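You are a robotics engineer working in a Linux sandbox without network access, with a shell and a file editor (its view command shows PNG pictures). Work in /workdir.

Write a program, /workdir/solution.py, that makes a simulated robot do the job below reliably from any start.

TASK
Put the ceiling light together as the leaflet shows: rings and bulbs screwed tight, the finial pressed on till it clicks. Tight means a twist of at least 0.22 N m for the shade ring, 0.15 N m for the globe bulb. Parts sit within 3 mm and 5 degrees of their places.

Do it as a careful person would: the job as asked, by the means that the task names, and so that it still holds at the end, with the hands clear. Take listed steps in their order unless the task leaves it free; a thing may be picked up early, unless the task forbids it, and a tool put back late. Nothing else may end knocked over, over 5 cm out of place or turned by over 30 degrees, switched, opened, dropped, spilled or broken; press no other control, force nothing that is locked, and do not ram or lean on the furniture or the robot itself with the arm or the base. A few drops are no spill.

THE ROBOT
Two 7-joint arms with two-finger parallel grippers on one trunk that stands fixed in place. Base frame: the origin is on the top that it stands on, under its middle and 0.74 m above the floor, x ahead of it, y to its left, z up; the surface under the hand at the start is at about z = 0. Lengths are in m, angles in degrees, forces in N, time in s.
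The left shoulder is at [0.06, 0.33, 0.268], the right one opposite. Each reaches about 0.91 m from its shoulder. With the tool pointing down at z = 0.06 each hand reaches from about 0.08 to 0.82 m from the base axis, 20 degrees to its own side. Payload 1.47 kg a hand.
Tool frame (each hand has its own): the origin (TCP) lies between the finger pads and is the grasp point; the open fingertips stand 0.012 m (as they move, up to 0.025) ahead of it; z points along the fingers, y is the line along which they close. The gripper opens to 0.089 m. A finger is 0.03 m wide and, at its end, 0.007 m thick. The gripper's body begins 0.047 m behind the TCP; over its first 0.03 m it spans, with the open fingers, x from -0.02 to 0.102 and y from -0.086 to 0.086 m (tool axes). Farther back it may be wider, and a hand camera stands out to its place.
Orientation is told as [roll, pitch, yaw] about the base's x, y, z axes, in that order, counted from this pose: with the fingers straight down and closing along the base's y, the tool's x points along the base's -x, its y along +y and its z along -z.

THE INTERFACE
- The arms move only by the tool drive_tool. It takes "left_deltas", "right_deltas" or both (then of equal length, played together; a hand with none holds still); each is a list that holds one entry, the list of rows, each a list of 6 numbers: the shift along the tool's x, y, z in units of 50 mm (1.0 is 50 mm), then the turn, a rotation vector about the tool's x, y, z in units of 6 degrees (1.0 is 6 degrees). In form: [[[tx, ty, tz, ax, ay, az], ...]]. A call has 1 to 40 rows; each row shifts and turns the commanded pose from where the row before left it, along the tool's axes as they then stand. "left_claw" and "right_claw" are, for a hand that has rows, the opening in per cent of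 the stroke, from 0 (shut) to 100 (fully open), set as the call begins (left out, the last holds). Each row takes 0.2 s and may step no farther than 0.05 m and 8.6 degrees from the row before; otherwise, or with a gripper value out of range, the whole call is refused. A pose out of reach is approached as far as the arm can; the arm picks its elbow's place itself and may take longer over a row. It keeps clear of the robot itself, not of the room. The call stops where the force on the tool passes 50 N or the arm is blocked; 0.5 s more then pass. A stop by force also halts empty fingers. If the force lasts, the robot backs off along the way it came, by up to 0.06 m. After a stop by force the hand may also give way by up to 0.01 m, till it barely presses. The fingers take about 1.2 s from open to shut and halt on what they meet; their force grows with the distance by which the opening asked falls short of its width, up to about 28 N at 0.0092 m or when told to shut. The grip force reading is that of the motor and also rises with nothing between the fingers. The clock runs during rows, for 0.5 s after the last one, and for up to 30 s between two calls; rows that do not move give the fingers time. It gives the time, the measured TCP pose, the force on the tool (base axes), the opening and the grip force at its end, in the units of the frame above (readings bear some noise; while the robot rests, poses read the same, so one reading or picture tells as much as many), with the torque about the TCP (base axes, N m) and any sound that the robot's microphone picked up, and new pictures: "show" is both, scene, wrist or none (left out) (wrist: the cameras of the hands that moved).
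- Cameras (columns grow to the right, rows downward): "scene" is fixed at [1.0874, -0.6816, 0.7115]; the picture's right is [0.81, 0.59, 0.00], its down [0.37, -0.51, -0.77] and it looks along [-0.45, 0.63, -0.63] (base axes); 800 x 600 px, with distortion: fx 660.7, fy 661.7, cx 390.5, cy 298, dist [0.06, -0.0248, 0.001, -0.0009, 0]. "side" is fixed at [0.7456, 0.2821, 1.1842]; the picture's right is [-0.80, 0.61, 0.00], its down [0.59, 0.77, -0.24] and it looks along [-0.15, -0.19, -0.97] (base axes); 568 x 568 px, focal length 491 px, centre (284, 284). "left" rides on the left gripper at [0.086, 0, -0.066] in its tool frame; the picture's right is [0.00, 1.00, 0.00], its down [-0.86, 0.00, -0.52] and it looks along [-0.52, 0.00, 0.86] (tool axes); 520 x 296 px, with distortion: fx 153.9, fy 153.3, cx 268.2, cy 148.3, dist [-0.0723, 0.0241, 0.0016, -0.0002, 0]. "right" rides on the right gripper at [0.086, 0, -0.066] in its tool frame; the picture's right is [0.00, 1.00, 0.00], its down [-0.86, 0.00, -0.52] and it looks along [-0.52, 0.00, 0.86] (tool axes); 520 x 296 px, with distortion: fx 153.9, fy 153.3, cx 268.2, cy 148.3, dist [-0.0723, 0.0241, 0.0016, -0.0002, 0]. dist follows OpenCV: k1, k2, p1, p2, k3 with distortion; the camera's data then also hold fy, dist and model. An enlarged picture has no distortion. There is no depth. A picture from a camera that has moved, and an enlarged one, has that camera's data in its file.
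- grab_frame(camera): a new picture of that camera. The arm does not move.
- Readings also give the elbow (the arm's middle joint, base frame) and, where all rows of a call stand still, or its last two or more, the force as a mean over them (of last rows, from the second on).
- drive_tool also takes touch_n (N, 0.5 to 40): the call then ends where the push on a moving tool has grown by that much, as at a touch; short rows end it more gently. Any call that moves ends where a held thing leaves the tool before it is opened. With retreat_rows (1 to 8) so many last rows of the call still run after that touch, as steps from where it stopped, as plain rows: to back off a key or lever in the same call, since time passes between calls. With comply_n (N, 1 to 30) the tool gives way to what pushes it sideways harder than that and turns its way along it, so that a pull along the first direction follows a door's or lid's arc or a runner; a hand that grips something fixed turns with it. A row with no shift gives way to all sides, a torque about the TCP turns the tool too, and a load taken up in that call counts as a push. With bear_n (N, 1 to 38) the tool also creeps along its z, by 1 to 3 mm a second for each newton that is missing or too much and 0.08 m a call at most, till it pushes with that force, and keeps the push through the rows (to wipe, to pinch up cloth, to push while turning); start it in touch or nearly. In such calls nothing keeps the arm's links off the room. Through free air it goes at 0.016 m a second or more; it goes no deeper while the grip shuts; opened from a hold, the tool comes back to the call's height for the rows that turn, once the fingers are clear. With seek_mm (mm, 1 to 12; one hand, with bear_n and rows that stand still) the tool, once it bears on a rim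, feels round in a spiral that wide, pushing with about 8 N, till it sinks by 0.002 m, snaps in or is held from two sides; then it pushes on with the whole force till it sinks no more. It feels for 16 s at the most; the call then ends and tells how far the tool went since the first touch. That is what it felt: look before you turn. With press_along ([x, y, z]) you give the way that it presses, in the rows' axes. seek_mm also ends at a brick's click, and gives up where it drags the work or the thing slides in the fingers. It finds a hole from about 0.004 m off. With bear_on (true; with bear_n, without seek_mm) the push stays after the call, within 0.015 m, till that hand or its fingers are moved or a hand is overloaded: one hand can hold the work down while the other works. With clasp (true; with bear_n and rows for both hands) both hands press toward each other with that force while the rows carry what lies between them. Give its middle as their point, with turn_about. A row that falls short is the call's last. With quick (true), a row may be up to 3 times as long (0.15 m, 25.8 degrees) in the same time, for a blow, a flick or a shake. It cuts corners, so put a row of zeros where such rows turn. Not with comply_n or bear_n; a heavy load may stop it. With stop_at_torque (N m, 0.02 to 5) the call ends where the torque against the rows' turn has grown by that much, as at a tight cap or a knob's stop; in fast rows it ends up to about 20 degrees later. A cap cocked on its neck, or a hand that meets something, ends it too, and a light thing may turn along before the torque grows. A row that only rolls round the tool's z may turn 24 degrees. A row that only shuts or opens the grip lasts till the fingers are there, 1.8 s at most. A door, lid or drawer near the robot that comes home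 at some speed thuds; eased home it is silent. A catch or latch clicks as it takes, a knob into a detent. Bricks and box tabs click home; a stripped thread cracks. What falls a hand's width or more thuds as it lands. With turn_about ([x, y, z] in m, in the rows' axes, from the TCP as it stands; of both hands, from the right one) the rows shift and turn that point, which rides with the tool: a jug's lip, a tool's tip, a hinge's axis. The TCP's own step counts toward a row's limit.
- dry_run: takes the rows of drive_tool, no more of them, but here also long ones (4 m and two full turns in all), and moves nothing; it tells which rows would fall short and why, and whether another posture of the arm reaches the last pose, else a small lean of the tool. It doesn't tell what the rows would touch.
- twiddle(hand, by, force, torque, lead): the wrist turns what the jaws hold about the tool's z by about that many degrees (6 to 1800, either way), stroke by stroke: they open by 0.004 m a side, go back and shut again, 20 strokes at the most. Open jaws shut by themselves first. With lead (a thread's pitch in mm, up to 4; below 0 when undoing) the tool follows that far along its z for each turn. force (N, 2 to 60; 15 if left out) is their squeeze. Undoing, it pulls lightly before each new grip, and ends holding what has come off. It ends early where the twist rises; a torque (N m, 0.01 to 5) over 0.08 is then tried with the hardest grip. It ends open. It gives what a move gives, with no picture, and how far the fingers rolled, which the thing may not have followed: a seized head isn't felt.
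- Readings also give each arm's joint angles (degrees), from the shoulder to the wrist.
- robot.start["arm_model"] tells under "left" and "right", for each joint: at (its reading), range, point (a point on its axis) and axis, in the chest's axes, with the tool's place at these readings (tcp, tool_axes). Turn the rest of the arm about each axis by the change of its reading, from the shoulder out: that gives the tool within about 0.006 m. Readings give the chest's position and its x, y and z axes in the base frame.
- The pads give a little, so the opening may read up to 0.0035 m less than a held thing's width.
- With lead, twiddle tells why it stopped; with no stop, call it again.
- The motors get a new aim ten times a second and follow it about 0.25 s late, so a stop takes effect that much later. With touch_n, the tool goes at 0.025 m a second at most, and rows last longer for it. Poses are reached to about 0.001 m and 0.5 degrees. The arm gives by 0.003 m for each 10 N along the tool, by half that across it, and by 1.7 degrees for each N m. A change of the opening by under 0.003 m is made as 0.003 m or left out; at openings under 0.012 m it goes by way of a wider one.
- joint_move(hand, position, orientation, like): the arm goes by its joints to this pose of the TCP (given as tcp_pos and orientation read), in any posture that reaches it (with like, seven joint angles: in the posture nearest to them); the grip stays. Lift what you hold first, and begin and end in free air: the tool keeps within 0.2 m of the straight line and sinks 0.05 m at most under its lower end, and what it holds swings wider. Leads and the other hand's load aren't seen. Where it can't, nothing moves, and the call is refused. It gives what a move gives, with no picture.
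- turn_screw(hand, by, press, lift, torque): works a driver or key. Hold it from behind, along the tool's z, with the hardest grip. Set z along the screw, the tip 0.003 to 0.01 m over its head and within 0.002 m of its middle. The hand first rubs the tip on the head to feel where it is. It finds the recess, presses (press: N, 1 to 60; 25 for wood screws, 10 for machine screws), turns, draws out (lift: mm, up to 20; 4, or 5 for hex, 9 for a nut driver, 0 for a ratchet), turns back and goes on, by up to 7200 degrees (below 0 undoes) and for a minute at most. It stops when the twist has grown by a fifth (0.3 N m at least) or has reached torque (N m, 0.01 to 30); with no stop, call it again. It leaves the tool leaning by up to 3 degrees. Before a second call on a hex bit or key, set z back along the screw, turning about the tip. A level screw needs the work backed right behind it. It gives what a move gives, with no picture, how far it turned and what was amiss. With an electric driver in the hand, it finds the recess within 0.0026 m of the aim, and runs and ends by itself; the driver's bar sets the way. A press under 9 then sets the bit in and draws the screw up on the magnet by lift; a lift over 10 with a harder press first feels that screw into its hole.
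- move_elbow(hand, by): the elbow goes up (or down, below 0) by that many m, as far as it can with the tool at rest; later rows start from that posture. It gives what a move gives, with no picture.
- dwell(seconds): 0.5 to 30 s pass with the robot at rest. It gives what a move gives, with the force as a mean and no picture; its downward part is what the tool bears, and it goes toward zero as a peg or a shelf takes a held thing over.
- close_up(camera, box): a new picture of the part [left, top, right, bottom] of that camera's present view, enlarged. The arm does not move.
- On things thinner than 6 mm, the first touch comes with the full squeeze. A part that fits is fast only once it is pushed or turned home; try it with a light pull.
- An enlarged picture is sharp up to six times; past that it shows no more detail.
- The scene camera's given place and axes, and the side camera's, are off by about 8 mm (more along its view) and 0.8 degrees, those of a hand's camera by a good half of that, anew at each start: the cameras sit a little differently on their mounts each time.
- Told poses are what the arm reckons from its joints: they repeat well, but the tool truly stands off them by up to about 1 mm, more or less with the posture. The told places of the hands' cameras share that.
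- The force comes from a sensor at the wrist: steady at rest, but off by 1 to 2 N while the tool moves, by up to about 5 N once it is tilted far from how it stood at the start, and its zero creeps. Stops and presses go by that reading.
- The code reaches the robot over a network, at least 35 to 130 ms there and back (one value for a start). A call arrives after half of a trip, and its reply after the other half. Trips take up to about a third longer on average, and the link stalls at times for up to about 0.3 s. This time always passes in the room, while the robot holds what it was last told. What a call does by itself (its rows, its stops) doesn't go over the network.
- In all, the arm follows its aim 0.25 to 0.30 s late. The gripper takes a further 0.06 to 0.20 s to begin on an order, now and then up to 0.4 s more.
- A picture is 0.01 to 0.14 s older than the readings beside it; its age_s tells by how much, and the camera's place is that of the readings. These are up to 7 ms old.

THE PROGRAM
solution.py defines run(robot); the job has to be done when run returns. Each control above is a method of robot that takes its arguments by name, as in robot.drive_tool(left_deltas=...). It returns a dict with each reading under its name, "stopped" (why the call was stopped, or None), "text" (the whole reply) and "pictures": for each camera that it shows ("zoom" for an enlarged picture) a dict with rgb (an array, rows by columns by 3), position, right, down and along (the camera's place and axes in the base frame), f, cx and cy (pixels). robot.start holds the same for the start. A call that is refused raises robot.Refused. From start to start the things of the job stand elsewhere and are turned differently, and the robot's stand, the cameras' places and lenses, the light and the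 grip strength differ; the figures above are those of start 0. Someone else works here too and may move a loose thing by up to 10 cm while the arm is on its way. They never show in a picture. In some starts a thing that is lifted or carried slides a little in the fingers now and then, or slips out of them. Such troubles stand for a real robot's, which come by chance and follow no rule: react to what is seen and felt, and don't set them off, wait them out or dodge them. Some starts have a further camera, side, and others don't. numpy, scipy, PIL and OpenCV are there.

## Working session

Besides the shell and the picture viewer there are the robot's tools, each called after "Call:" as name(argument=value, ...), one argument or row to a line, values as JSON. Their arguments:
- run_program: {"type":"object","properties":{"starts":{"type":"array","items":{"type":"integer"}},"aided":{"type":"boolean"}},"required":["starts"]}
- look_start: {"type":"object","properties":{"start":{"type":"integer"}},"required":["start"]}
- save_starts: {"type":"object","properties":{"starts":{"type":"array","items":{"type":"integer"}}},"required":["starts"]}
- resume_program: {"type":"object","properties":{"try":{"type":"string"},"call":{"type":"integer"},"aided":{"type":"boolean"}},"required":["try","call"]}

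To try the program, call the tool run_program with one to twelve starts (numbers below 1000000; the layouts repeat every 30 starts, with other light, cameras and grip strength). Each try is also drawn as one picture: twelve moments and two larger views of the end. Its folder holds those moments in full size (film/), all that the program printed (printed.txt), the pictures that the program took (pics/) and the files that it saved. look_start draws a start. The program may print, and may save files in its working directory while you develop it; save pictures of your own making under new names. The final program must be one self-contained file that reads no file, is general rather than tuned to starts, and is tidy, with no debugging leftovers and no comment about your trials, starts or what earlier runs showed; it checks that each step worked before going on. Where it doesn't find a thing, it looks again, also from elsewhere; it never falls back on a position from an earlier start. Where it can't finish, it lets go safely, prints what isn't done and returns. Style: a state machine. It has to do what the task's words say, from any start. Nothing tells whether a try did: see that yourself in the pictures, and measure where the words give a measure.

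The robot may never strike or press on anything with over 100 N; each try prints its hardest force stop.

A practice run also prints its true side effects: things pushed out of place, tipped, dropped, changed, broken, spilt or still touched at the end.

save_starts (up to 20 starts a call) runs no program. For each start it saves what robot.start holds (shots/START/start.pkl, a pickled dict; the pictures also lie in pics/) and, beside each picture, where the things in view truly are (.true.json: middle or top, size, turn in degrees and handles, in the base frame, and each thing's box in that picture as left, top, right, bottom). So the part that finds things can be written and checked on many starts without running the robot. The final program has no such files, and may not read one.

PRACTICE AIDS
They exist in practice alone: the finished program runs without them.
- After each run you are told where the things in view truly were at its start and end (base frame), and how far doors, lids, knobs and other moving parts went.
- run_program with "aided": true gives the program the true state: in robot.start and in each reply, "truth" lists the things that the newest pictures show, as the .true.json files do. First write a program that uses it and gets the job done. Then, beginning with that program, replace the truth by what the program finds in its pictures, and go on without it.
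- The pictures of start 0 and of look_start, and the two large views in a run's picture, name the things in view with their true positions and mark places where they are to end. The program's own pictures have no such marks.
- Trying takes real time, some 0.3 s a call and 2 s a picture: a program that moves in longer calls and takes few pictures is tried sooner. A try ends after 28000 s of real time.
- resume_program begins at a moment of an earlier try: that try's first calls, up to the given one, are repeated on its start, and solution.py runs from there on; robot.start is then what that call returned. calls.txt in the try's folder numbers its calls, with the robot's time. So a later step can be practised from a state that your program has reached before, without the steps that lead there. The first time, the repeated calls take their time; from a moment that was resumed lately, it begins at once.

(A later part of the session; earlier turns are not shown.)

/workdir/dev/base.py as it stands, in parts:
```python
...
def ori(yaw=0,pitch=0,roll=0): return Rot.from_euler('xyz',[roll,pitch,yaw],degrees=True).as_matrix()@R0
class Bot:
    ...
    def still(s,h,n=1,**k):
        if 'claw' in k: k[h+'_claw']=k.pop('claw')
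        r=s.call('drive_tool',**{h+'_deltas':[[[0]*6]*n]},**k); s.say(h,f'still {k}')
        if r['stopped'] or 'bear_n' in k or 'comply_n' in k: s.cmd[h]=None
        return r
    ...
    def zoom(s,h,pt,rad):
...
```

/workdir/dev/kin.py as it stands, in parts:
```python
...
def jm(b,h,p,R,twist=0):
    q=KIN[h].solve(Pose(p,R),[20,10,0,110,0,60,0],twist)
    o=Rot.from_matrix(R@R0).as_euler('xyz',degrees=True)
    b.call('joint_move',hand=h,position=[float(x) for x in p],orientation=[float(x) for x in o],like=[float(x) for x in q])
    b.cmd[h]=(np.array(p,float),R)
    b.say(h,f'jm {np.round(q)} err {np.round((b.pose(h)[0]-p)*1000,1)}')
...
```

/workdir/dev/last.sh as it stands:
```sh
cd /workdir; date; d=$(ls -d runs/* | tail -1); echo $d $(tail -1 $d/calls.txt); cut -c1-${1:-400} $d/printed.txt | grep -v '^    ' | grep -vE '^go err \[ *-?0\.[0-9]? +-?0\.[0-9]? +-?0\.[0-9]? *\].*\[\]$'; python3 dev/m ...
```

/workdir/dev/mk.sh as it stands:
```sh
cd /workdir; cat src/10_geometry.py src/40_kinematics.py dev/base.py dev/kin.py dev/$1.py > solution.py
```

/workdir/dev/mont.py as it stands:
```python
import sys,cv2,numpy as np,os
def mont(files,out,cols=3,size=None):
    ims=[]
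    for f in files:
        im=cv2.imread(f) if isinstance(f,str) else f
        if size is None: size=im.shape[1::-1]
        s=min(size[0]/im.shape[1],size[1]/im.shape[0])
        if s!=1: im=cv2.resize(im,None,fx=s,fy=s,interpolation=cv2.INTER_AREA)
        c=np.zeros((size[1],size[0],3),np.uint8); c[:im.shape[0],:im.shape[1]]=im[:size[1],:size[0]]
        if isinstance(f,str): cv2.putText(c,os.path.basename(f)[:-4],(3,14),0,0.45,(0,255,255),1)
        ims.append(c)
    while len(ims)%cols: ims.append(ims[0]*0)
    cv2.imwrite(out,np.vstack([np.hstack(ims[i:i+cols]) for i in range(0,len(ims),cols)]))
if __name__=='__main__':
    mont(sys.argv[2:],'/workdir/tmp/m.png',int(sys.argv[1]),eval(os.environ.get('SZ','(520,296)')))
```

View /workdir/tmp/m.png

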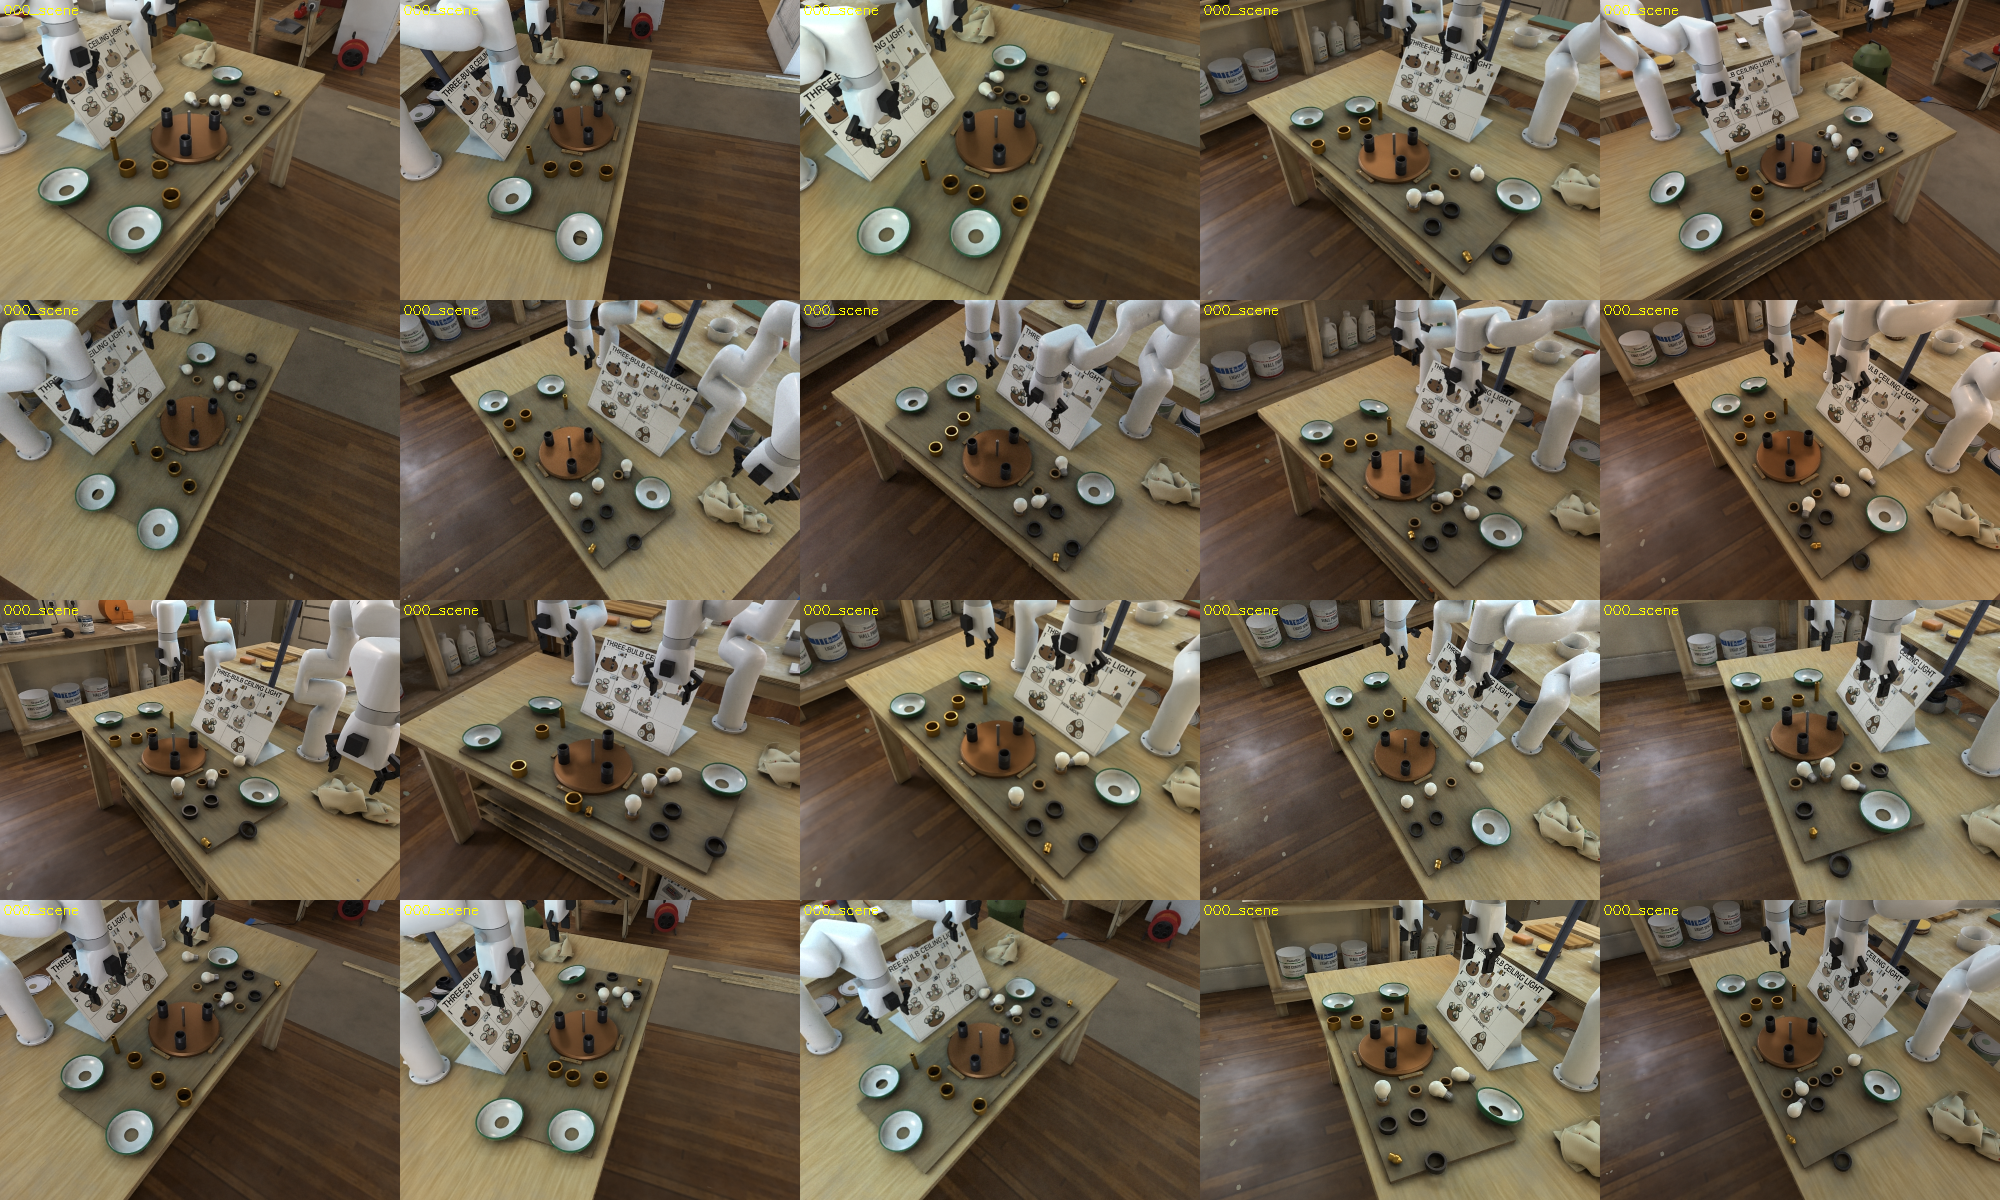

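```bash
cd /workdir && df -h . | tail -1 && grep '^==' tmp/all.txt | cut -c1-110 && cat shots/0/pics/000_left.json && ls runs/012_start0/pics runs/012_start0 && cat runs/012_start0/pics/229_zoom.json && python3 -c "
import pickle,cv2,numpy,scipy,sys;print(sys.version,cv2.__version__,numpy.__version__,scipy.__version__)
s=pickle.load(open('shots/0/start.pkl','rb'));print(s.keys());print({k:v for k,v in s['pictures']['left'].items() if k!='rgb'})"; grep leaflet tmp/all.txt
```

```text
/dev/vda        252G  1.6G   80G   2% /
== 0 ['scene', 'right', 'left', 'side'] [0.3666, 0.1371, 0.3159] [0.3964, -0.2393, 0.2748] [-0.0001, 0.0, 0.26
== 1 ['scene', 'right', 'left', 'side'] [0.3822, 0.0845, 0.2962] [0.4085, -0.218, 0.2609] [0.0, -0.0001, 0.268
== 2 ['scene', 'right', 'left', 'side'] [0.3813, 0.0894, 0.311] [0.3899, -0.2491, 0.2828] [0.0002, 0.0, 0.2681
== 3 ['scene', 'right', 'left', 'side'] [0.3688, 0.1319, 0.3506] [0.364, -0.1431, 0.3484] [-0.0002, 0.0, 0.268
== 4 ['scene', 'right', 'left', 'side'] [0.2794, 0.6652, 0.3402] [0.4238, -0.1853, 0.2848] [0.0, -0.0001, 0.26
== 5 ['scene', 'right', 'left', 'side'] [0.3762, 0.108, 0.3094] [0.3959, -0.2398, 0.3033] [-0.0001, 0.0001, 0.
== 6 ['scene', 'right', 'left', 'side'] [0.3546, 0.6015, 0.3664] [0.3694, -0.1288, 0.3011] [-0.0001, 0.0, 0.26
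== 7 ['scene', 'right', 'left', 'side'] [0.4448, 0.1286, 0.2752] [0.4335, -0.1621, 0.2651] [-0.0001, -0.0001, 
== 8 ['scene', 'right', 'left', 'side'] [0.3703, 0.1277, 0.327] [0.3569, -0.1609, 0.3524] [0.0001, -0.0, 0.268
== 9 ['scene', 'right', 'left', 'side'] [0.3841, 0.0721, 0.3397] [0.4461, -0.2248, 0.2691] [-0.0001, -0.0, 0.2
== 10 ['scene', 'right', 'left', 'side'] [0.4584, 0.6583, 0.2701] [0.4209, -0.1936, 0.2626] [-0.0, -0.0001, 0.
== 11 ['scene', 'right', 'left', 'side'] [0.4151, 0.2043, 0.2695] [0.4208, -0.1934, 0.3174] [-0.0003, -0.0001,
== 12 ['scene', 'right', 'left', 'side'] [0.3675, 0.1354, 0.3389] [0.4165, -0.202, 0.2829] [-0.0002, -0.0001, 
== 13 ['scene', 'right', 'left', 'side'] [0.3452, 0.1851, 0.3458] [0.4428, -0.136, 0.2766] [-0.0, 0.0001, 0.26
== 14 ['scene', 'right', 'left', 'side'] [0.424, 0.1863, 0.2805] [0.4365, -0.1537, 0.2705] [0.0001, 0.0001, 0.
== 15 ['scene', 'right', 'left', 'side'] [0.4359, 0.1554, 0.2792] [0.4062, -0.2226, 0.2991] [0.0001, -0.0001, 
== 16 ['scene', 'right', 'left', 'side'] [0.372, 0.1235, 0.3318] [0.3852, -0.2565, 0.3549] [0.0, 0.0, 0.2681] 
== 17 ['scene', 'right', 'left', 'side'] [0.3474, 0.1806, 0.359] [0.4163, -0.2031, 0.2856] [-0.0, 0.0, 0.2681]
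== 18 ['scene', 'right', 'left', 'side'] [0.3635, 0.1455, 0.354] [0.4226, -0.1892, 0.301] [-0.0001, 0.0001, 0.
== 19 ['scene', 'right', 'left', 'side'] [0.3559, 0.1622, 0.3369] [0.4483, -0.115, 0.2593] [-0.0001, -0.0001, 
{"position": [0.2806, 0.1367, 0.3813], "right": [0.0017, 1.0, 0.0004], "down": [0.8557, -0.0016, 0.5175], "along": [0.5175, -0.0005, -0.8557], "f": 153.9, "cx": 268.2, "cy": 148.3, "fy": 153.3, "dist": [-0.0723, 0.0241, 0.0016, -0.0002, 0], "model": "radial", "age_s": 0.037}runs/012_start0:
calls.txt
film
film.png
pics
printed.txt
solution.py

runs/012_start0/pics:
219_zoom.json
219_zoom.png
226_left.json
226_left.png
227_right.json
227_right.png
228_scene.json
228_scene.png
229_zoom.json
229_zoom.png
231_zoom.json
231_zoom.png
233_zoom.json
233_zoom.png
235_zoom.json
235_zoom.png
240_zoom.json
240_zoom.png
246_zoom.json
246_zoom.png
273_zoom.json
273_zoom.png
276_zoom.json
276_zoom.png
{"position": [0.5543, 0.1869, 0.2955], "right": [0.8678, 0.497, 0.0004], "down": [0.4243, -0.7412, 0.5203], "along": [0.2589, -0.4513, -0.854], "f": 396.3, "cx": 261.7, "cy": 92.5, "age_s": 0.041}3.13.15 (main, Aug  5 2026, 12:25:43) [GCC 15.3.0] 4.12.0 2.3.5 1.16.1
dict_keys(['stopped', 'text', 'time', 'left_tcp_pos', 'left_orientation', 'left_ft_force', 'left_ft_torque', 'left_grip_width', 'left_grasp_force', 'left_joint angles', 'left_elbow', 'right_tcp_pos', 'right_orientation', 'right_ft_force', 'right_ft_torque', 'right_grip_width', 'right_grasp_force', 'right_joint angles', 'right_elbow', 'chest position', 'chest axes', 'pictures', 'arm_model'])
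{'position': array([0.2806, 0.1367, 0.3813]), 'right': array([1.7e-03, 1.0e+00, 4.0e-04]), 'down': array([ 0.8557, -0.0016,  0.5175]), 'along': array([ 5.175e-01, -5.000e-04, -8.557e-01]), 'f': 153.9, 'cx': 268.2, 'cy': 148.3, 'fy': 153.3, 'dist': array([-0.0723,  0.0241,  0.0016, -0.0002,  0.    ]), 'model': 'radial', 'age_s': 0.037}
   light leaflet [0.213, 0.012, 0.133] [0.42, 0.193, 0.265] 101.0 0 [0.0, 0.265]
   light leaflet [0.226, -0.033, 0.133] [0.42, 0.193, 0.265] 90.0 0 [0.0, 0.265]
   light leaflet [0.208, -0.038, 0.133] [0.42, 0.193, 0.265] 82.0 0 [0.0, 0.265]
   light leaflet [0.202, -0.059, 0.133] [0.42, 0.193, 0.265] 95.0 0 [0.0, 0.265]
   light leaflet [0.217, 0.012, 0.133] [0.42, 0.193, 0.265] 96.0 0 [0.0, 0.265]
   light leaflet [0.225, -0.042, 0.133] [0.42, 0.193, 0.265] 80.0 0 [0.0, 0.265]
   light leaflet [0.204, 0.045, 0.133] [0.42, 0.193, 0.265] 99.0 0 [0.0, 0.265]
   light leaflet [0.232, 0.02, 0.133] [0.42, 0.193, 0.265] 91.0 0 [0.0, 0.265]
   light leaflet [0.197, 0.017, 0.133] [0.42, 0.193, 0.265] 88.0 0 [0.0, 0.265]
   light leaflet [0.233, 0.043, 0.133] [0.42, 0.193, 0.265] 90.0 0 [0.0, 0.265]
   light leaflet [0.232, 0.025, 0.133] [0.42, 0.193, 0.265] 80.0 0 [0.0, 0.265]
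   light leaflet [0.171, 0.015, 0.133] [0.42, 0.193, 0.265] 87.0 0 [0.0, 0.265]
   light leaflet [0.225, 0.065, 0.133] [0.42, 0.193, 0.265] 93.0 0 [0.0, 0.265]
   light leaflet [0.231, -0.022, 0.133] [0.42, 0.193, 0.265] 85.0 0 [0.0, 0.265]
   light leaflet [0.208, -0.066, 0.133] [0.42, 0.193, 0.265] 91.0 0 [0.0, 0.265]
   light leaflet [0.242, 0.111, 0.133] [0.42, 0.193, 0.265] 90.0 0 [0.0, 0.265]
   light leaflet [0.194, 0.01, 0.133] [0.42, 0.193, 0.265] 87.0 0 [0.0, 0.265]
```

```bash
cd /workdir && cat > dev/e9.py <<'EOF'
def run(robot):
    b=Bot(robot)
    C=np.array([t['centre'] for t in robot.start['truth'] if 'canopy' in t['name']][0]);C[2]=0
    log=[]
    def shot(c,r,tag):
        log.append(dict(cam=c,tag=tag,truth=r.get('truth'),state={k:v for k,v in b.last.items() if k.startswith(('left','right'))}))
    def wide(h): shot(h,robot.close_up(camera=h,box=[108,0,428,182]),'wide')
    for h,s in (('left',1),('right',-1)):
        jm(b,h,[0.44,s*0.40,0.33],ori(0)); b.still(h,1); wide(h)
    for y in (-0.36,0.03,0.40): shot('scene',b.zoom('scene',[0.52,y,0.02],0.2),'wide')
    shot('scene',b.zoom('scene',[0.22,0,0.12],0.25),'leaf')
    for h,s in (('left',1),('right',-1)):
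        jm(b,h,C+[0,-s*0.0,0.25],ori(s*90)); b.still(h,1); wide(h)
        jm(b,h,[0.63,s*0.25,0.30],ori(s*180)); b.still(h,1); wide(h); shot(h,b.zoom(h,C+[0,0,0.05],0.135),'canopy')
        jm(b,h,C+[0,s*0.03,0.21],ori(s*270)); b.still(h,1); wide(h)
        jm(b,h,[0.48,s*0.48,0.30],ori(s*270)); b.still(h,1); wide(h)
    pickle.dump(log,open('log.pkl','wb'))
    print(' '*3000)
EOF
sh dev/mk.sh e9
```

```text
(no output)
```

Call:
run_program(
  starts=[0,1,2,3,4,5,6,7,8,9],
  aided=true,
)

```text
start 0: the program crashed; ended at 0 s after 0 calls; force stops 0; side effects: none; picture: runs/013_start0/film.png
truly, at the start (base frame, m): socket sleeve middle [0.677, -0.224, 0.029], turned -97.0 degrees; enamel shade middle [0.67, -0.354, 0.028], turned -174.0 degrees; socket sleeve middle [0.579, -0.155, 0.029], turned 167.0 degrees; enamel shade middle [0.412, -0.362, 0.028], turned 81.0 degrees; socket sleeve middle [0.498, -0.208, 0.029], turned 48.0 degrees; enamel shade middle [0.436, 0.458, 0.028], turned -39.0 degrees; stem tube middle [0.425, -0.185, 0.053], turned 90.0 degrees; shade ring middle [0.574, 0.323, 0.02], turned 4.0 degrees; shade ring middle [0.569, 0.421, 0.02], turned 92.0 degrees; shade ring middle [0.68, 0.325, 0.02], turned 90.0 degrees; globe bulb middle [0.431, 0.211, 0.031], turned -75.0 degrees; globe bulb middle [0.565, 0.235, 0.05], turned 90.0 degrees; globe bulb middle [0.498, 0.268, 0.031], turned 66.0 degrees; finial middle [0.67, 0.461, 0.023], turned -35.0 degrees; light leaflet middle [0.213, 0.012, 0.133], turned 101.0 degrees; lamp canopy middle [0.55, 0.03, 0.068], turned 90.0 degrees
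truly, at the end (base frame, m): socket sleeve middle [0.677, -0.224, 0.029], turned -97.0 degrees; enamel shade middle [0.67, -0.354, 0.028], turned -174.0 degrees; socket sleeve middle [0.579, -0.155, 0.029], turned 167.0 degrees; enamel shade middle [0.412, -0.362, 0.028], turned 81.0 degrees; socket sleeve middle [0.498, -0.208, 0.029], turned 48.0 degrees; enamel shade middle [0.436, 0.458, 0.028], turned -39.0 degrees; stem tube middle [0.425, -0.185, 0.053], turned 90.0 degrees; shade ring middle [0.574, 0.323, 0.02], turned 4.0 degrees; shade ring middle [0.569, 0.421, 0.02], turned 92.0 degrees; shade ring middle [0.68, 0.325, 0.02], turned 90.0 degrees; globe bulb middle [0.431, 0.211, 0.031], turned -75.0 degrees; globe bulb middle [0.565, 0.235, 0.05], turned 90.0 degrees; globe bulb middle [0.498, 0.268, 0.031], turned 66.0 degrees; finial middle [0.67, 0.461, 0.023], turned -35.0 degrees; light leaflet middle [0.213, 0.012, 0.133], turned 101.0 degrees; lamp canopy middle [0.55, 0.03, 0.068], turned 90.0 degrees
Traceback (most recent call last):
  File "solution.py", line 233, in run
    jm(b,h,[0.44,s*0.40,0.33],ori(0)); b.still(h,1); wide(h)
    ~~^^^^^^^^^^^^^^^^^^^^^^^^^^^^^^^
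  File "solution.py", line 221, in jm
    b.call('joint_move',hand=h,position=[float(x) for x in p],orientation=[float(x) for x in o],like=[float(x) for x in q])
                                                                                                                        ^
TypeError: 'NoneType' object is not iterable

start 1: the program crashed; ended at 0 s after 0 calls; force stops 0; side effects: none; picture: runs/013_start1/film.png
truly, at the start (base frame, m): socket sleeve middle [0.692, -0.229, 0.029], turned -52.0 degrees; enamel shade middle [0.666, -0.468, 0.026], turned 72.0 degrees; socket sleeve middle [0.588, -0.235, 0.029], turned 90.0 degrees; enamel shade middle [0.423, -0.39, 0.028], turned -171.0 degrees; socket sleeve middle [0.505, -0.26, 0.029], turned 94.0 degrees; enamel shade middle [0.467, 0.335, 0.028], turned 90.0 degrees; stem tube middle [0.425, -0.235, 0.053], turned 90.0 degrees; shade ring middle [0.577, 0.263, 0.02], turned 175.0 degrees; shade ring middle [0.652, 0.433, 0.016], turned 29.0 degrees; shade ring middle [0.68, 0.275, 0.02], turned 90.0 degrees; globe bulb middle [0.665, 0.185, 0.05], turned 90.0 degrees; globe bulb middle [0.565, 0.185, 0.05], turned 90.0 degrees; globe bulb middle [0.465, 0.185, 0.05], turned 90.0 degrees; finial middle [0.68, 0.362, 0.029], turned 90.0 degrees; light leaflet middle [0.226, -0.033, 0.133], turned 90.0 degrees; lamp canopy middle [0.55, -0.02, 0.068], turned 90.0 degrees
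truly, at the end (base frame, m): socket sleeve middle [0.692, -0.229, 0.029], turned -52.0 degrees; enamel shade middle [0.666, -0.468, 0.026], turned 72.0 degrees; socket sleeve middle [0.588, -0.235, 0.029], turned 90.0 degrees; enamel shade middle [0.423, -0.39, 0.028], turned -171.0 degrees; socket sleeve middle [0.505, -0.26, 0.029], turned 94.0 degrees; enamel shade middle [0.467, 0.335, 0.028], turned 90.0 degrees; stem tube middle [0.425, -0.235, 0.053], turned 90.0 degrees; shade ring middle [0.577, 0.263, 0.02], turned 175.0 degrees; shade ring middle [0.652, 0.433, 0.016], turned 29.0 degrees; shade ring middle [0.68, 0.275, 0.02], turned 90.0 degrees; globe bulb middle [0.665, 0.185, 0.05], turned 90.0 degrees; globe bulb middle [0.565, 0.185, 0.05], turned 90.0 degrees; globe bulb middle [0.465, 0.185, 0.05], turned 90.0 degrees; finial middle [0.68, 0.362, 0.029], turned 90.0 degrees; light leaflet middle [0.226, -0.033, 0.133], turned 90.0 degrees; lamp canopy middle [0.55, -0.02, 0.068], turned 90.0 degrees
Traceback (most recent call last):
  File "solution.py", line 233, in run
    jm(b,h,[0.44,s*0.40,0.33],ori(0)); b.still(h,1); wide(h)
    ~~^^^^^^^^^^^^^^^^^^^^^^^^^^^^^^^
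  File "solution.py", line 221, in jm
    b.call('joint_move',hand=h,position=[float(x) for x in p],orientation=[float(x) for x in o],like=[float(x) for x in q])
                                                                                                                        ^
TypeError: 'NoneType' object is not iterable

start 2: the program crashed; ended at 0 s after 0 calls; force stops 0; side effects: none; picture: runs/013_start2/film.png
truly, at the start (base frame, m): socket sleeve middle [0.711, -0.167, 0.029], turned 141.0 degrees; enamel shade middle [0.637, -0.291, 0.028], turned 90.0 degrees; socket sleeve middle [0.588, -0.185, 0.029], turned 90.0 degrees; enamel shade middle [0.421, -0.382, 0.028], turned -171.0 degrees; socket sleeve middle [0.506, -0.185, 0.029], turned 90.0 degrees; enamel shade middle [0.432, 0.415, 0.028], turned -115.0 degrees; stem tube middle [0.425, -0.185, 0.053], turned 90.0 degrees; shade ring middle [0.595, 0.325, 0.02], turned 90.0 degrees; shade ring middle [0.567, 0.41, 0.02], turned 173.0 degrees; shade ring middle [0.519, 0.224, 0.02], turned -145.0 degrees; globe bulb middle [0.665, 0.235, 0.05], turned 90.0 degrees; globe bulb middle [0.424, 0.293, 0.031], turned 127.0 degrees; globe bulb middle [0.437, 0.209, 0.031], turned -79.0 degrees; finial middle [0.724, 0.41, 0.023], turned 48.0 degrees; light leaflet middle [0.208, -0.038, 0.133], turned 82.0 degrees; lamp canopy middle [0.55, 0.03, 0.068], turned 90.0 degrees
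truly, at the end (base frame, m): socket sleeve middle [0.711, -0.167, 0.029], turned 141.0 degrees; enamel shade middle [0.637, -0.291, 0.028], turned 90.0 degrees; socket sleeve middle [0.588, -0.185, 0.029], turned 90.0 degrees; enamel shade middle [0.421, -0.382, 0.028], turned -171.0 degrees; socket sleeve middle [0.506, -0.185, 0.029], turned 90.0 degrees; enamel shade middle [0.432, 0.415, 0.028], turned -115.0 degrees; stem tube middle [0.425, -0.185, 0.053], turned 90.0 degrees; shade ring middle [0.595, 0.325, 0.02], turned 90.0 degrees; shade ring middle [0.567, 0.41, 0.02], turned 173.0 degrees; shade ring middle [0.519, 0.224, 0.02], turned -145.0 degrees; globe bulb middle [0.665, 0.235, 0.05], turned 90.0 degrees; globe bulb middle [0.424, 0.293, 0.031], turned 127.0 degrees; globe bulb middle [0.437, 0.209, 0.031], turned -79.0 degrees; finial middle [0.724, 0.41, 0.023], turned 48.0 degrees; light leaflet middle [0.208, -0.038, 0.133], turned 82.0 degrees; lamp canopy middle [0.55, 0.03, 0.068], turned 90.0 degrees
Traceback (most recent call last):
  File "solution.py", line 233, in run
    jm(b,h,[0.44,s*0.40,0.33],ori(0)); b.still(h,1); wide(h)
    ~~^^^^^^^^^^^^^^^^^^^^^^^^^^^^^^^
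  File "solution.py", line 221, in jm
    b.call('joint_move',hand=h,position=[float(x) for x in p],orientation=[float(x) for x in o],like=[float(x) for x in q])
                                                                                                                        ^
TypeError: 'NoneType' object is not iterable

start 3: the program crashed; ended at 0 s after 0 calls; force stops 0; side effects: none; picture: runs/013_start3/film.png
truly, at the start (base frame, m): socket sleeve middle [0.719, -0.198, 0.029], turned 7.0 degrees; enamel shade middle [0.649, -0.38, 0.028], turned 30.0 degrees; socket sleeve middle [0.601, -0.197, 0.029], turned -93.0 degrees; enamel shade middle [0.44, -0.296, 0.028], turned -91.0 degrees; socket sleeve middle [0.506, -0.185, 0.029], turned 90.0 degrees; enamel shade middle [0.412, 0.436, 0.028], turned 169.0 degrees; stem tube middle [0.425, -0.185, 0.053], turned 90.0 degrees; shade ring middle [0.595, 0.325, 0.02], turned 90.0 degrees; shade ring middle [0.606, 0.507, 0.008], turned 90.0 degrees; shade ring middle [0.68, 0.325, 0.02], turned 90.0 degrees; globe bulb middle [0.665, 0.235, 0.05], turned 90.0 degrees; globe bulb middle [0.605, 0.255, 0.031], turned -3.0 degrees; globe bulb middle [0.413, 0.29, 0.031], turned 157.0 degrees; finial middle [0.686, 0.449, 0.023], turned -43.0 degrees; light leaflet middle [0.202, -0.059, 0.133], turned 95.0 degrees; lamp canopy middle [0.55, 0.03, 0.068], turned 90.0 degrees
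truly, at the end (base frame, m): socket sleeve middle [0.719, -0.198, 0.029], turned 7.0 degrees; enamel shade middle [0.649, -0.38, 0.028], turned 30.0 degrees; socket sleeve middle [0.601, -0.197, 0.029], turned -93.0 degrees; enamel shade middle [0.44, -0.296, 0.028], turned -91.0 degrees; socket sleeve middle [0.506, -0.185, 0.029], turned 90.0 degrees; enamel shade middle [0.412, 0.436, 0.028], turned 169.0 degrees; stem tube middle [0.425, -0.185, 0.053], turned 90.0 degrees; shade ring middle [0.595, 0.325, 0.02], turned 90.0 degrees; shade ring middle [0.606, 0.507, 0.008], turned 90.0 degrees; shade ring middle [0.68, 0.325, 0.02], turned 90.0 degrees; globe bulb middle [0.665, 0.235, 0.05], turned 90.0 degrees; globe bulb middle [0.605, 0.255, 0.031], turned -3.0 degrees; globe bulb middle [0.413, 0.29, 0.031], turned 157.0 degrees; finial middle [0.686, 0.449, 0.023], turned -43.0 degrees; light leaflet middle [0.202, -0.059, 0.133], turned 95.0 degrees; lamp canopy middle [0.55, 0.03, 0.068], turned 90.0 degrees
Traceback (most recent call last):
  File "solution.py", line 233, in run
    jm(b,h,[0.44,s*0.40,0.33],ori(0)); b.still(h,1); wide(h)
    ~~^^^^^^^^^^^^^^^^^^^^^^^^^^^^^^^
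  File "solution.py", line 221, in jm
    b.call('joint_move',hand=h,position=[float(x) for x in p],orientation=[float(x) for x in o],like=[float(x) for x in q])
                                                                                                                        ^
TypeError: 'NoneType' object is not iterable

start 4: the program crashed; ended at 0 s after 0 calls; force stops 0; side effects: none; picture: runs/013_start4/film.png
truly, at the start (base frame, m): socket sleeve middle [0.71, -0.211, 0.029], turned -145.0 degrees; enamel shade middle [0.668, -0.385, 0.028], turned -110.0 degrees; socket sleeve middle [0.619, -0.164, 0.029], turned -166.0 degrees; enamel shade middle [0.429, -0.417, 0.026], turned 177.0 degrees; socket sleeve middle [0.502, -0.167, 0.029], turned -169.0 degrees; enamel shade middle [0.456, 0.45, 0.028], turned 1.0 degrees; stem tube middle [0.425, -0.185, 0.053], turned 90.0 degrees; shade ring middle [0.595, 0.325, 0.02], turned 90.0 degrees; shade ring middle [0.635, 0.497, 0.008], turned 138.0 degrees; shade ring middle [0.681, 0.312, 0.02], turned 153.0 degrees; globe bulb middle [0.665, 0.235, 0.05], turned 90.0 degrees; globe bulb middle [0.565, 0.235, 0.05], turned 90.0 degrees; globe bulb middle [0.486, 0.265, 0.031], turned -80.0 degrees; finial middle [0.688, 0.375, 0.023], turned -60.0 degrees; drop cloth middle [0.222, 0.59, 0.025], its own corners [[0.142, 0.687, 0.007], [0.19, 0.593, 0.001], [0.141, 0.512, 0.04], [0.304, 0.586, 0.003]], 16% lying open; light leaflet middle [0.217, 0.012, 0.133], turned 96.0 degrees
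truly, at the end (base frame, m): socket sleeve middle [0.71, -0.211, 0.029], turned -145.0 degrees; enamel shade middle [0.668, -0.385, 0.028], turned -110.0 degrees; socket sleeve middle [0.619, -0.164, 0.029], turned -166.0 degrees; enamel shade middle [0.429, -0.417, 0.026], turned 177.0 degrees; socket sleeve middle [0.502, -0.167, 0.029], turned -169.0 degrees; enamel shade middle [0.456, 0.45, 0.028], turned 1.0 degrees; stem tube middle [0.425, -0.185, 0.053], turned 90.0 degrees; shade ring middle [0.595, 0.325, 0.02], turned 90.0 degrees; shade ring middle [0.635, 0.497, 0.008], turned 138.0 degrees; shade ring middle [0.681, 0.312, 0.02], turned 153.0 degrees; globe bulb middle [0.665, 0.235, 0.05], turned 90.0 degrees; globe bulb middle [0.565, 0.235, 0.05], turned 90.0 degrees; globe bulb middle [0.486, 0.265, 0.031], turned -80.0 degrees; finial middle [0.688, 0.375, 0.023], turned -60.0 degrees; drop cloth middle [0.222, 0.59, 0.025], its own corners [[0.142, 0.687, 0.007], [0.19, 0.593, 0.001], [0.141, 0.512, 0.04], [0.304, 0.586, 0.003]], 16% lying open; light leaflet middle [0.217, 0.012, 0.133], turned 96.0 degrees
Traceback (most recent call last):
  File "solution.py", line 227, in run
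    C=np.array([t['centre'] for t in robot.start['truth'] if 'canopy' in t['name']][0]);C[2]=0
               ~~~~~~~~~~~~~~~~~~~~~~~~~~~~~~~~~~~~~~~~~~~~~~~~~~~~~~~~~~~~~~~~~~~~^^^
IndexError: list index out of range

start 5: the program crashed; ended at 0 s after 0 calls; force stops 0; side effects: none; picture: runs/013_start5/film.png
truly, at the start (base frame, m): socket sleeve middle [0.667, -0.221, 0.029], turned 87.0 degrees; enamel shade middle [0.645, -0.393, 0.028], turned 69.0 degrees; socket sleeve middle [0.588, -0.185, 0.029], turned 90.0 degrees; enamel shade middle [0.395, -0.384, 0.028], turned -124.0 degrees; socket sleeve middle [0.501, -0.16, 0.029], turned -154.0 degrees; enamel shade middle [0.414, 0.375, 0.028], turned 5.0 degrees; stem tube middle [0.425, -0.185, 0.053], turned 90.0 degrees; shade ring middle [0.595, 0.325, 0.02], turned 90.0 degrees; shade ring middle [0.623, 0.468, 0.02], turned -82.0 degrees; shade ring middle [0.68, 0.325, 0.02], turned 90.0 degrees; globe bulb middle [0.635, 0.274, 0.031], turned 103.0 degrees; globe bulb middle [0.565, 0.235, 0.05], turned 90.0 degrees; globe bulb middle [0.391, 0.266, 0.028], turned 123.0 degrees; finial middle [0.707, 0.132, 0.023], turned 31.0 degrees; light leaflet middle [0.225, -0.042, 0.133], turned 80.0 degrees; lamp canopy middle [0.55, 0.03, 0.068], turned 90.0 degrees
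truly, at the end (base frame, m): socket sleeve middle [0.667, -0.221, 0.029], turned 87.0 degrees; enamel shade middle [0.645, -0.393, 0.028], turned 69.0 degrees; socket sleeve middle [0.588, -0.185, 0.029], turned 90.0 degrees; enamel shade middle [0.395, -0.384, 0.028], turned -124.0 degrees; socket sleeve middle [0.501, -0.16, 0.029], turned -154.0 degrees; enamel shade middle [0.414, 0.375, 0.028], turned 5.0 degrees; stem tube middle [0.425, -0.185, 0.053], turned 90.0 degrees; shade ring middle [0.595, 0.325, 0.02], turned 90.0 degrees; shade ring middle [0.623, 0.468, 0.02], turned -82.0 degrees; shade ring middle [0.68, 0.325, 0.02], turned 90.0 degrees; globe bulb middle [0.635, 0.274, 0.031], turned 103.0 degrees; globe bulb middle [0.565, 0.235, 0.05], turned 90.0 degrees; globe bulb middle [0.391, 0.266, 0.028], turned 123.0 degrees; finial middle [0.707, 0.132, 0.023], turned 31.0 degrees; light leaflet middle [0.225, -0.042, 0.133], turned 80.0 degrees; lamp canopy middle [0.55, 0.03, 0.068], turned 90.0 degrees
Traceback (most recent call last):
  File "solution.py", line 233, in run
    jm(b,h,[0.44,s*0.40,0.33],ori(0)); b.still(h,1); wide(h)
    ~~^^^^^^^^^^^^^^^^^^^^^^^^^^^^^^^
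  File "solution.py", line 221, in jm
    b.call('joint_move',hand=h,position=[float(x) for x in p],orientation=[float(x) for x in o],like=[float(x) for x in q])
                                                                                                                        ^
TypeError: 'NoneType' object is not iterable

start 6: the program crashed; ended at 0 s after 0 calls; force stops 0; side effects: none; picture: runs/013_start6/film.png
truly, at the start (base frame, m): socket sleeve middle [0.724, -0.083, 0.029], turned -160.0 degrees; enamel shade middle [0.674, -0.398, 0.028], turned -53.0 degrees; socket sleeve middle [0.599, -0.243, 0.029], turned 176.0 degrees; enamel shade middle [0.41, -0.331, 0.028], turned 159.0 degrees; socket sleeve middle [0.682, -0.238, 0.029], turned -129.0 degrees; enamel shade middle [0.418, 0.376, 0.028], turned -143.0 degrees; stem tube middle [0.425, -0.185, 0.053], turned 90.0 degrees; shade ring middle [0.595, 0.325, 0.02], turned 90.0 degrees; shade ring middle [0.589, 0.468, 0.02], turned 156.0 degrees; shade ring middle [0.68, 0.325, 0.02], turned 90.0 degrees; globe bulb middle [0.665, 0.235, 0.05], turned 90.0 degrees; globe bulb middle [0.565, 0.235, 0.05], turned 90.0 degrees; globe bulb middle [0.423, 0.236, 0.031], turned -1.0 degrees; finial middle [0.719, 0.399, 0.023], turned -51.0 degrees; light leaflet middle [0.204, 0.045, 0.133], turned 99.0 degrees; lamp canopy middle [0.55, 0.03, 0.068], turned 90.0 degrees
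truly, at the end (base frame, m): socket sleeve middle [0.724, -0.083, 0.029], turned -160.0 degrees; enamel shade middle [0.674, -0.398, 0.028], turned -53.0 degrees; socket sleeve middle [0.599, -0.243, 0.029], turned 176.0 degrees; enamel shade middle [0.41, -0.331, 0.028], turned 159.0 degrees; socket sleeve middle [0.682, -0.238, 0.029], turned -129.0 degrees; enamel shade middle [0.418, 0.376, 0.028], turned -143.0 degrees; stem tube middle [0.425, -0.185, 0.053], turned 90.0 degrees; shade ring middle [0.595, 0.325, 0.02], turned 90.0 degrees; shade ring middle [0.589, 0.468, 0.02], turned 156.0 degrees; shade ring middle [0.68, 0.325, 0.02], turned 90.0 degrees; globe bulb middle [0.665, 0.235, 0.05], turned 90.0 degrees; globe bulb middle [0.565, 0.235, 0.05], turned 90.0 degrees; globe bulb middle [0.423, 0.236, 0.031], turned -1.0 degrees; finial middle [0.719, 0.399, 0.023], turned -51.0 degrees; light leaflet middle [0.204, 0.045, 0.133], turned 99.0 degrees; lamp canopy middle [0.55, 0.03, 0.068], turned 90.0 degrees
Traceback (most recent call last):
  File "solution.py", line 233, in run
    jm(b,h,[0.44,s*0.40,0.33],ori(0)); b.still(h,1); wide(h)
    ~~^^^^^^^^^^^^^^^^^^^^^^^^^^^^^^^
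  File "solution.py", line 221, in jm
    b.call('joint_move',hand=h,position=[float(x) for x in p],orientation=[float(x) for x in o],like=[float(x) for x in q])
                                                                                                                        ^
TypeError: 'NoneType' object is not iterable

start 7: the program crashed; ended at 0 s after 0 calls; force stops 0; side effects: none; picture: runs/013_start7/film.png
truly, at the start (base frame, m): socket sleeve middle [0.682, -0.159, 0.029], turned 123.0 degrees; enamel shade middle [0.578, -0.408, 0.028], turned -105.0 degrees; socket sleeve middle [0.589, -0.169, 0.029], turned 128.0 degrees; enamel shade middle [0.386, -0.313, 0.028], turned 75.0 degrees; socket sleeve middle [0.506, -0.185, 0.029], turned 90.0 degrees; enamel shade middle [0.428, 0.38, 0.028], turned -152.0 degrees; stem tube middle [0.425, -0.185, 0.053], turned 90.0 degrees; shade ring middle [0.582, 0.329, 0.02], turned 106.0 degrees; shade ring middle [0.653, 0.445, 0.02], turned 97.0 degrees; shade ring middle [0.683, 0.314, 0.02], turned 3.0 degrees; globe bulb middle [0.665, 0.235, 0.05], turned 90.0 degrees; globe bulb middle [0.587, 0.266, 0.031], turned 113.0 degrees; globe bulb middle [0.426, 0.238, 0.031], turned -2.0 degrees; finial middle [0.713, 0.423, 0.023], turned -81.0 degrees; lamp canopy middle [0.55, 0.03, 0.068], turned 90.0 degrees; lamp work board middle [0.555, 0.03, 0.015], turned 90.0 degrees
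truly, at the end (base frame, m): socket sleeve middle [0.682, -0.159, 0.029], turned 123.0 degrees; enamel shade middle [0.578, -0.408, 0.028], turned -105.0 degrees; socket sleeve middle [0.589, -0.169, 0.029], turned 128.0 degrees; enamel shade middle [0.386, -0.313, 0.028], turned 75.0 degrees; socket sleeve middle [0.506, -0.185, 0.029], turned 90.0 degrees; enamel shade middle [0.428, 0.38, 0.028], turned -152.0 degrees; stem tube middle [0.425, -0.185, 0.053], turned 90.0 degrees; shade ring middle [0.582, 0.329, 0.02], turned 106.0 degrees; shade ring middle [0.653, 0.445, 0.02], turned 97.0 degrees; shade ring middle [0.683, 0.314, 0.02], turned 3.0 degrees; globe bulb middle [0.665, 0.235, 0.05], turned 90.0 degrees; globe bulb middle [0.587, 0.266, 0.031], turned 113.0 degrees; globe bulb middle [0.426, 0.238, 0.031], turned -2.0 degrees; finial middle [0.713, 0.423, 0.023], turned -81.0 degrees; lamp canopy middle [0.55, 0.03, 0.068], turned 90.0 degrees; lamp work board middle [0.555, 0.03, 0.015], turned 90.0 degrees
Traceback (most recent call last):
  File "solution.py", line 233, in run
    jm(b,h,[0.44,s*0.40,0.33],ori(0)); b.still(h,1); wide(h)
    ~~^^^^^^^^^^^^^^^^^^^^^^^^^^^^^^^
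  File "solution.py", line 221, in jm
    b.call('joint_move',hand=h,position=[float(x) for x in p],orientation=[float(x) for x in o],like=[float(x) for x in q])
                                                                                                                        ^
TypeError: 'NoneType' object is not iterable

start 8: the program crashed; ended at 0 s after 0 calls; force stops 0; side effects: none; picture: runs/013_start8/film.png
truly, at the start (base frame, m): socket sleeve middle [0.723, -0.199, 0.029], turned 112.0 degrees; enamel shade middle [0.656, -0.37, 0.028], turned 145.0 degrees; socket sleeve middle [0.602, -0.211, 0.029], turned 179.0 degrees; enamel shade middle [0.378, -0.355, 0.026], turned 47.0 degrees; socket sleeve middle [0.519, -0.185, 0.029], turned -69.0 degrees; enamel shade middle [0.487, 0.439, 0.028], turned 95.0 degrees; stem tube middle [0.425, -0.185, 0.053], turned 90.0 degrees; shade ring middle [0.595, 0.325, 0.02], turned 90.0 degrees; shade ring middle [0.35, 0.308, 0.008], turned -161.0 degrees; shade ring middle [0.68, 0.325, 0.02], turned 90.0 degrees; globe bulb middle [0.496, 0.318, 0.031], turned -155.0 degrees; globe bulb middle [0.525, 0.221, 0.031], turned -107.0 degrees; globe bulb middle [0.407, 0.226, 0.031], turned -33.0 degrees; finial middle [0.705, 0.264, 0.023], turned 175.0 degrees; light leaflet middle [0.232, 0.02, 0.133], turned 91.0 degrees; lamp canopy middle [0.55, 0.03, 0.068], turned 90.0 degrees
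truly, at the end (base frame, m): socket sleeve middle [0.723, -0.199, 0.029], turned 112.0 degrees; enamel shade middle [0.656, -0.37, 0.028], turned 145.0 degrees; socket sleeve middle [0.602, -0.211, 0.029], turned 179.0 degrees; enamel shade middle [0.378, -0.355, 0.026], turned 47.0 degrees; socket sleeve middle [0.519, -0.185, 0.029], turned -69.0 degrees; enamel shade middle [0.487, 0.439, 0.028], turned 95.0 degrees; stem tube middle [0.425, -0.185, 0.053], turned 90.0 degrees; shade ring middle [0.595, 0.325, 0.02], turned 90.0 degrees; shade ring middle [0.35, 0.308, 0.008], turned -161.0 degrees; shade ring middle [0.68, 0.325, 0.02], turned 90.0 degrees; globe bulb middle [0.496, 0.318, 0.031], turned -155.0 degrees; globe bulb middle [0.525, 0.221, 0.031], turned -107.0 degrees; globe bulb middle [0.407, 0.226, 0.031], turned -33.0 degrees; finial middle [0.705, 0.264, 0.023], turned 175.0 degrees; light leaflet middle [0.232, 0.02, 0.133], turned 91.0 degrees; lamp canopy middle [0.55, 0.03, 0.068], turned 90.0 degrees
Traceback (most recent call last):
  File "solution.py", line 233, in run
    jm(b,h,[0.44,s*0.40,0.33],ori(0)); b.still(h,1); wide(h)
    ~~^^^^^^^^^^^^^^^^^^^^^^^^^^^^^^^
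  File "solution.py", line 221, in jm
    b.call('joint_move',hand=h,position=[float(x) for x in p],orientation=[float(x) for x in o],like=[float(x) for x in q])
                                                                                                                        ^
TypeError: 'NoneType' object is not iterable

start 9: the program crashed; ended at 0 s after 0 calls; force stops 0; side effects: none; picture: runs/013_start9/film.png
truly, at the start (base frame, m): socket sleeve middle [0.671, -0.195, 0.029], turned -111.0 degrees; enamel shade middle [0.629, -0.414, 0.028], turned 1.0 degrees; socket sleeve middle [0.592, -0.268, 0.029], turned -82.0 degrees; enamel shade middle [0.454, -0.474, 0.025], turned -87.0 degrees; socket sleeve middle [0.506, -0.235, 0.029], turned 90.0 degrees; enamel shade middle [0.428, 0.383, 0.028], turned -159.0 degrees; stem tube middle [0.425, -0.235, 0.053], turned 90.0 degrees; shade ring middle [0.595, 0.275, 0.02], turned 90.0 degrees; shade ring middle [0.594, 0.447, 0.014], turned -30.0 degrees; shade ring middle [0.68, 0.275, 0.02], turned 90.0 degrees; globe bulb middle [0.629, 0.215, 0.031], turned 117.0 degrees; globe bulb middle [0.364, 0.234, 0.019], turned 159.0 degrees; globe bulb middle [0.489, 0.218, 0.031], turned -125.0 degrees; finial middle [0.683, 0.334, 0.023], turned 42.0 degrees; light leaflet middle [0.197, 0.017, 0.133], turned 88.0 degrees; lamp canopy middle [0.55, -0.02, 0.068], turned 90.0 degrees
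truly, at the end (base frame, m): socket sleeve middle [0.671, -0.195, 0.029], turned -111.0 degrees; enamel shade middle [0.629, -0.414, 0.028], turned 1.0 degrees; socket sleeve middle [0.592, -0.268, 0.029], turned -82.0 degrees; enamel shade middle [0.454, -0.474, 0.025], turned -87.0 degrees; socket sleeve middle [0.506, -0.235, 0.029], turned 90.0 degrees; enamel shade middle [0.428, 0.383, 0.028], turned -159.0 degrees; stem tube middle [0.425, -0.235, 0.053], turned 90.0 degrees; shade ring middle [0.595, 0.275, 0.02], turned 90.0 degrees; shade ring middle [0.594, 0.447, 0.014], turned -30.0 degrees; shade ring middle [0.68, 0.275, 0.02], turned 90.0 degrees; globe bulb middle [0.629, 0.215, 0.031], turned 117.0 degrees; globe bulb middle [0.364, 0.234, 0.019], turned 159.0 degrees; globe bulb middle [0.489, 0.218, 0.031], turned -125.0 degrees; finial middle [0.683, 0.334, 0.023], turned 42.0 degrees; light leaflet middle [0.197, 0.017, 0.133], turned 88.0 degrees; lamp canopy middle [0.55, -0.02, 0.068], turned 90.0 degrees
Traceback (most recent call last):
  File "solution.py", line 233, in run
    jm(b,h,[0.44,s*0.40,0.33],ori(0)); b.still(h,1); wide(h)
    ~~^^^^^^^^^^^^^^^^^^^^^^^^^^^^^^^
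  File "solution.py", line 221, in jm
    b.call('joint_move',hand=h,position=[float(x) for x in p],orientation=[float(x) for x in o],like=[float(x) for x in q])
                                                                                                                        ^
TypeError: 'NoneType' object is not iterable
```

```bash
cd /workdir; ls -la --time-style=full-iso runs | tail -11; ls runs/022*; sh dev/last.sh 250
```

```text
drwxr-xr-x  4 agent agent 4096 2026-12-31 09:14:12.697321274 +0000 012_start0
drwxr-xr-x  4 agent agent 4096 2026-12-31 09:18:33.693330813 +0000 013_start0
drwxr-xr-x  4 agent agent 4096 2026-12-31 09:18:21.561330370 +0000 013_start1
drwxr-xr-x  4 agent agent 4096 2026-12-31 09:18:21.633330373 +0000 013_start2
drwxr-xr-x  4 agent agent 4096 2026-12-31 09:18:21.229330358 +0000 013_start3
drwxr-xr-x  4 agent agent 4096 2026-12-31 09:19:15.109332327 +0000 013_start4
drwxr-xr-x  4 agent agent 4096 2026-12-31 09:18:34.497330843 +0000 013_start5
drwxr-xr-x  4 agent agent 4096 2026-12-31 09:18:39.641331031 +0000 013_start6
drwxr-xr-x  4 agent agent 4096 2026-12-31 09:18:47.057331302 +0000 013_start7
drwxr-xr-x  4 agent agent 4096 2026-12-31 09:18:35.001330861 +0000 013_start8
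drwxr-xr-x  4 agent agent 4096 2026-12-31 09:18:21.181330356 +0000 013_start9
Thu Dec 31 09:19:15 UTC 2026
runs/013_start9
Traceback (most recent call last):
  File "solution.py", line 233, in run
  File "solution.py", line 221, in jm
TypeError: 'NoneType' object is not iterablels: cannot access 'runs/022*': No such file or directory
tail: cannot open 'runs/013_start9/calls.txt' for reading: No such file or directory
Traceback (most recent call last):
  File "/workdir/dev/mont.py", line 15, in <module>
    mont(sys.argv[2:],'/workdir/tmp/m.png',int(sys.argv[1]),eval(os.environ.get('SZ','(520,296)')))
    ~~~~^^^^^^^^^^^^^^^^^^^^^^^^^^^^^^^^^^^^^^^^^^^^^^^^^^^^^^^^^^^^^^^^^^^^^^^^^^^^^^^^^^^^^^^^^^^
  File "/workdir/dev/mont.py", line 13, in mont
    cv2.imwrite(out,np.vstack([np.hstack(ims[i:i+cols]) for i in range(0,len(ims),cols)]))
                    ~~~~~~~~~^^^^^^^^^^^^^^^^^^^^^^^^^^^^^^^^^^^^^^^^^^^^^^^^^^^^^^^^^^^^
ValueError: need at least one array to concatenate
```

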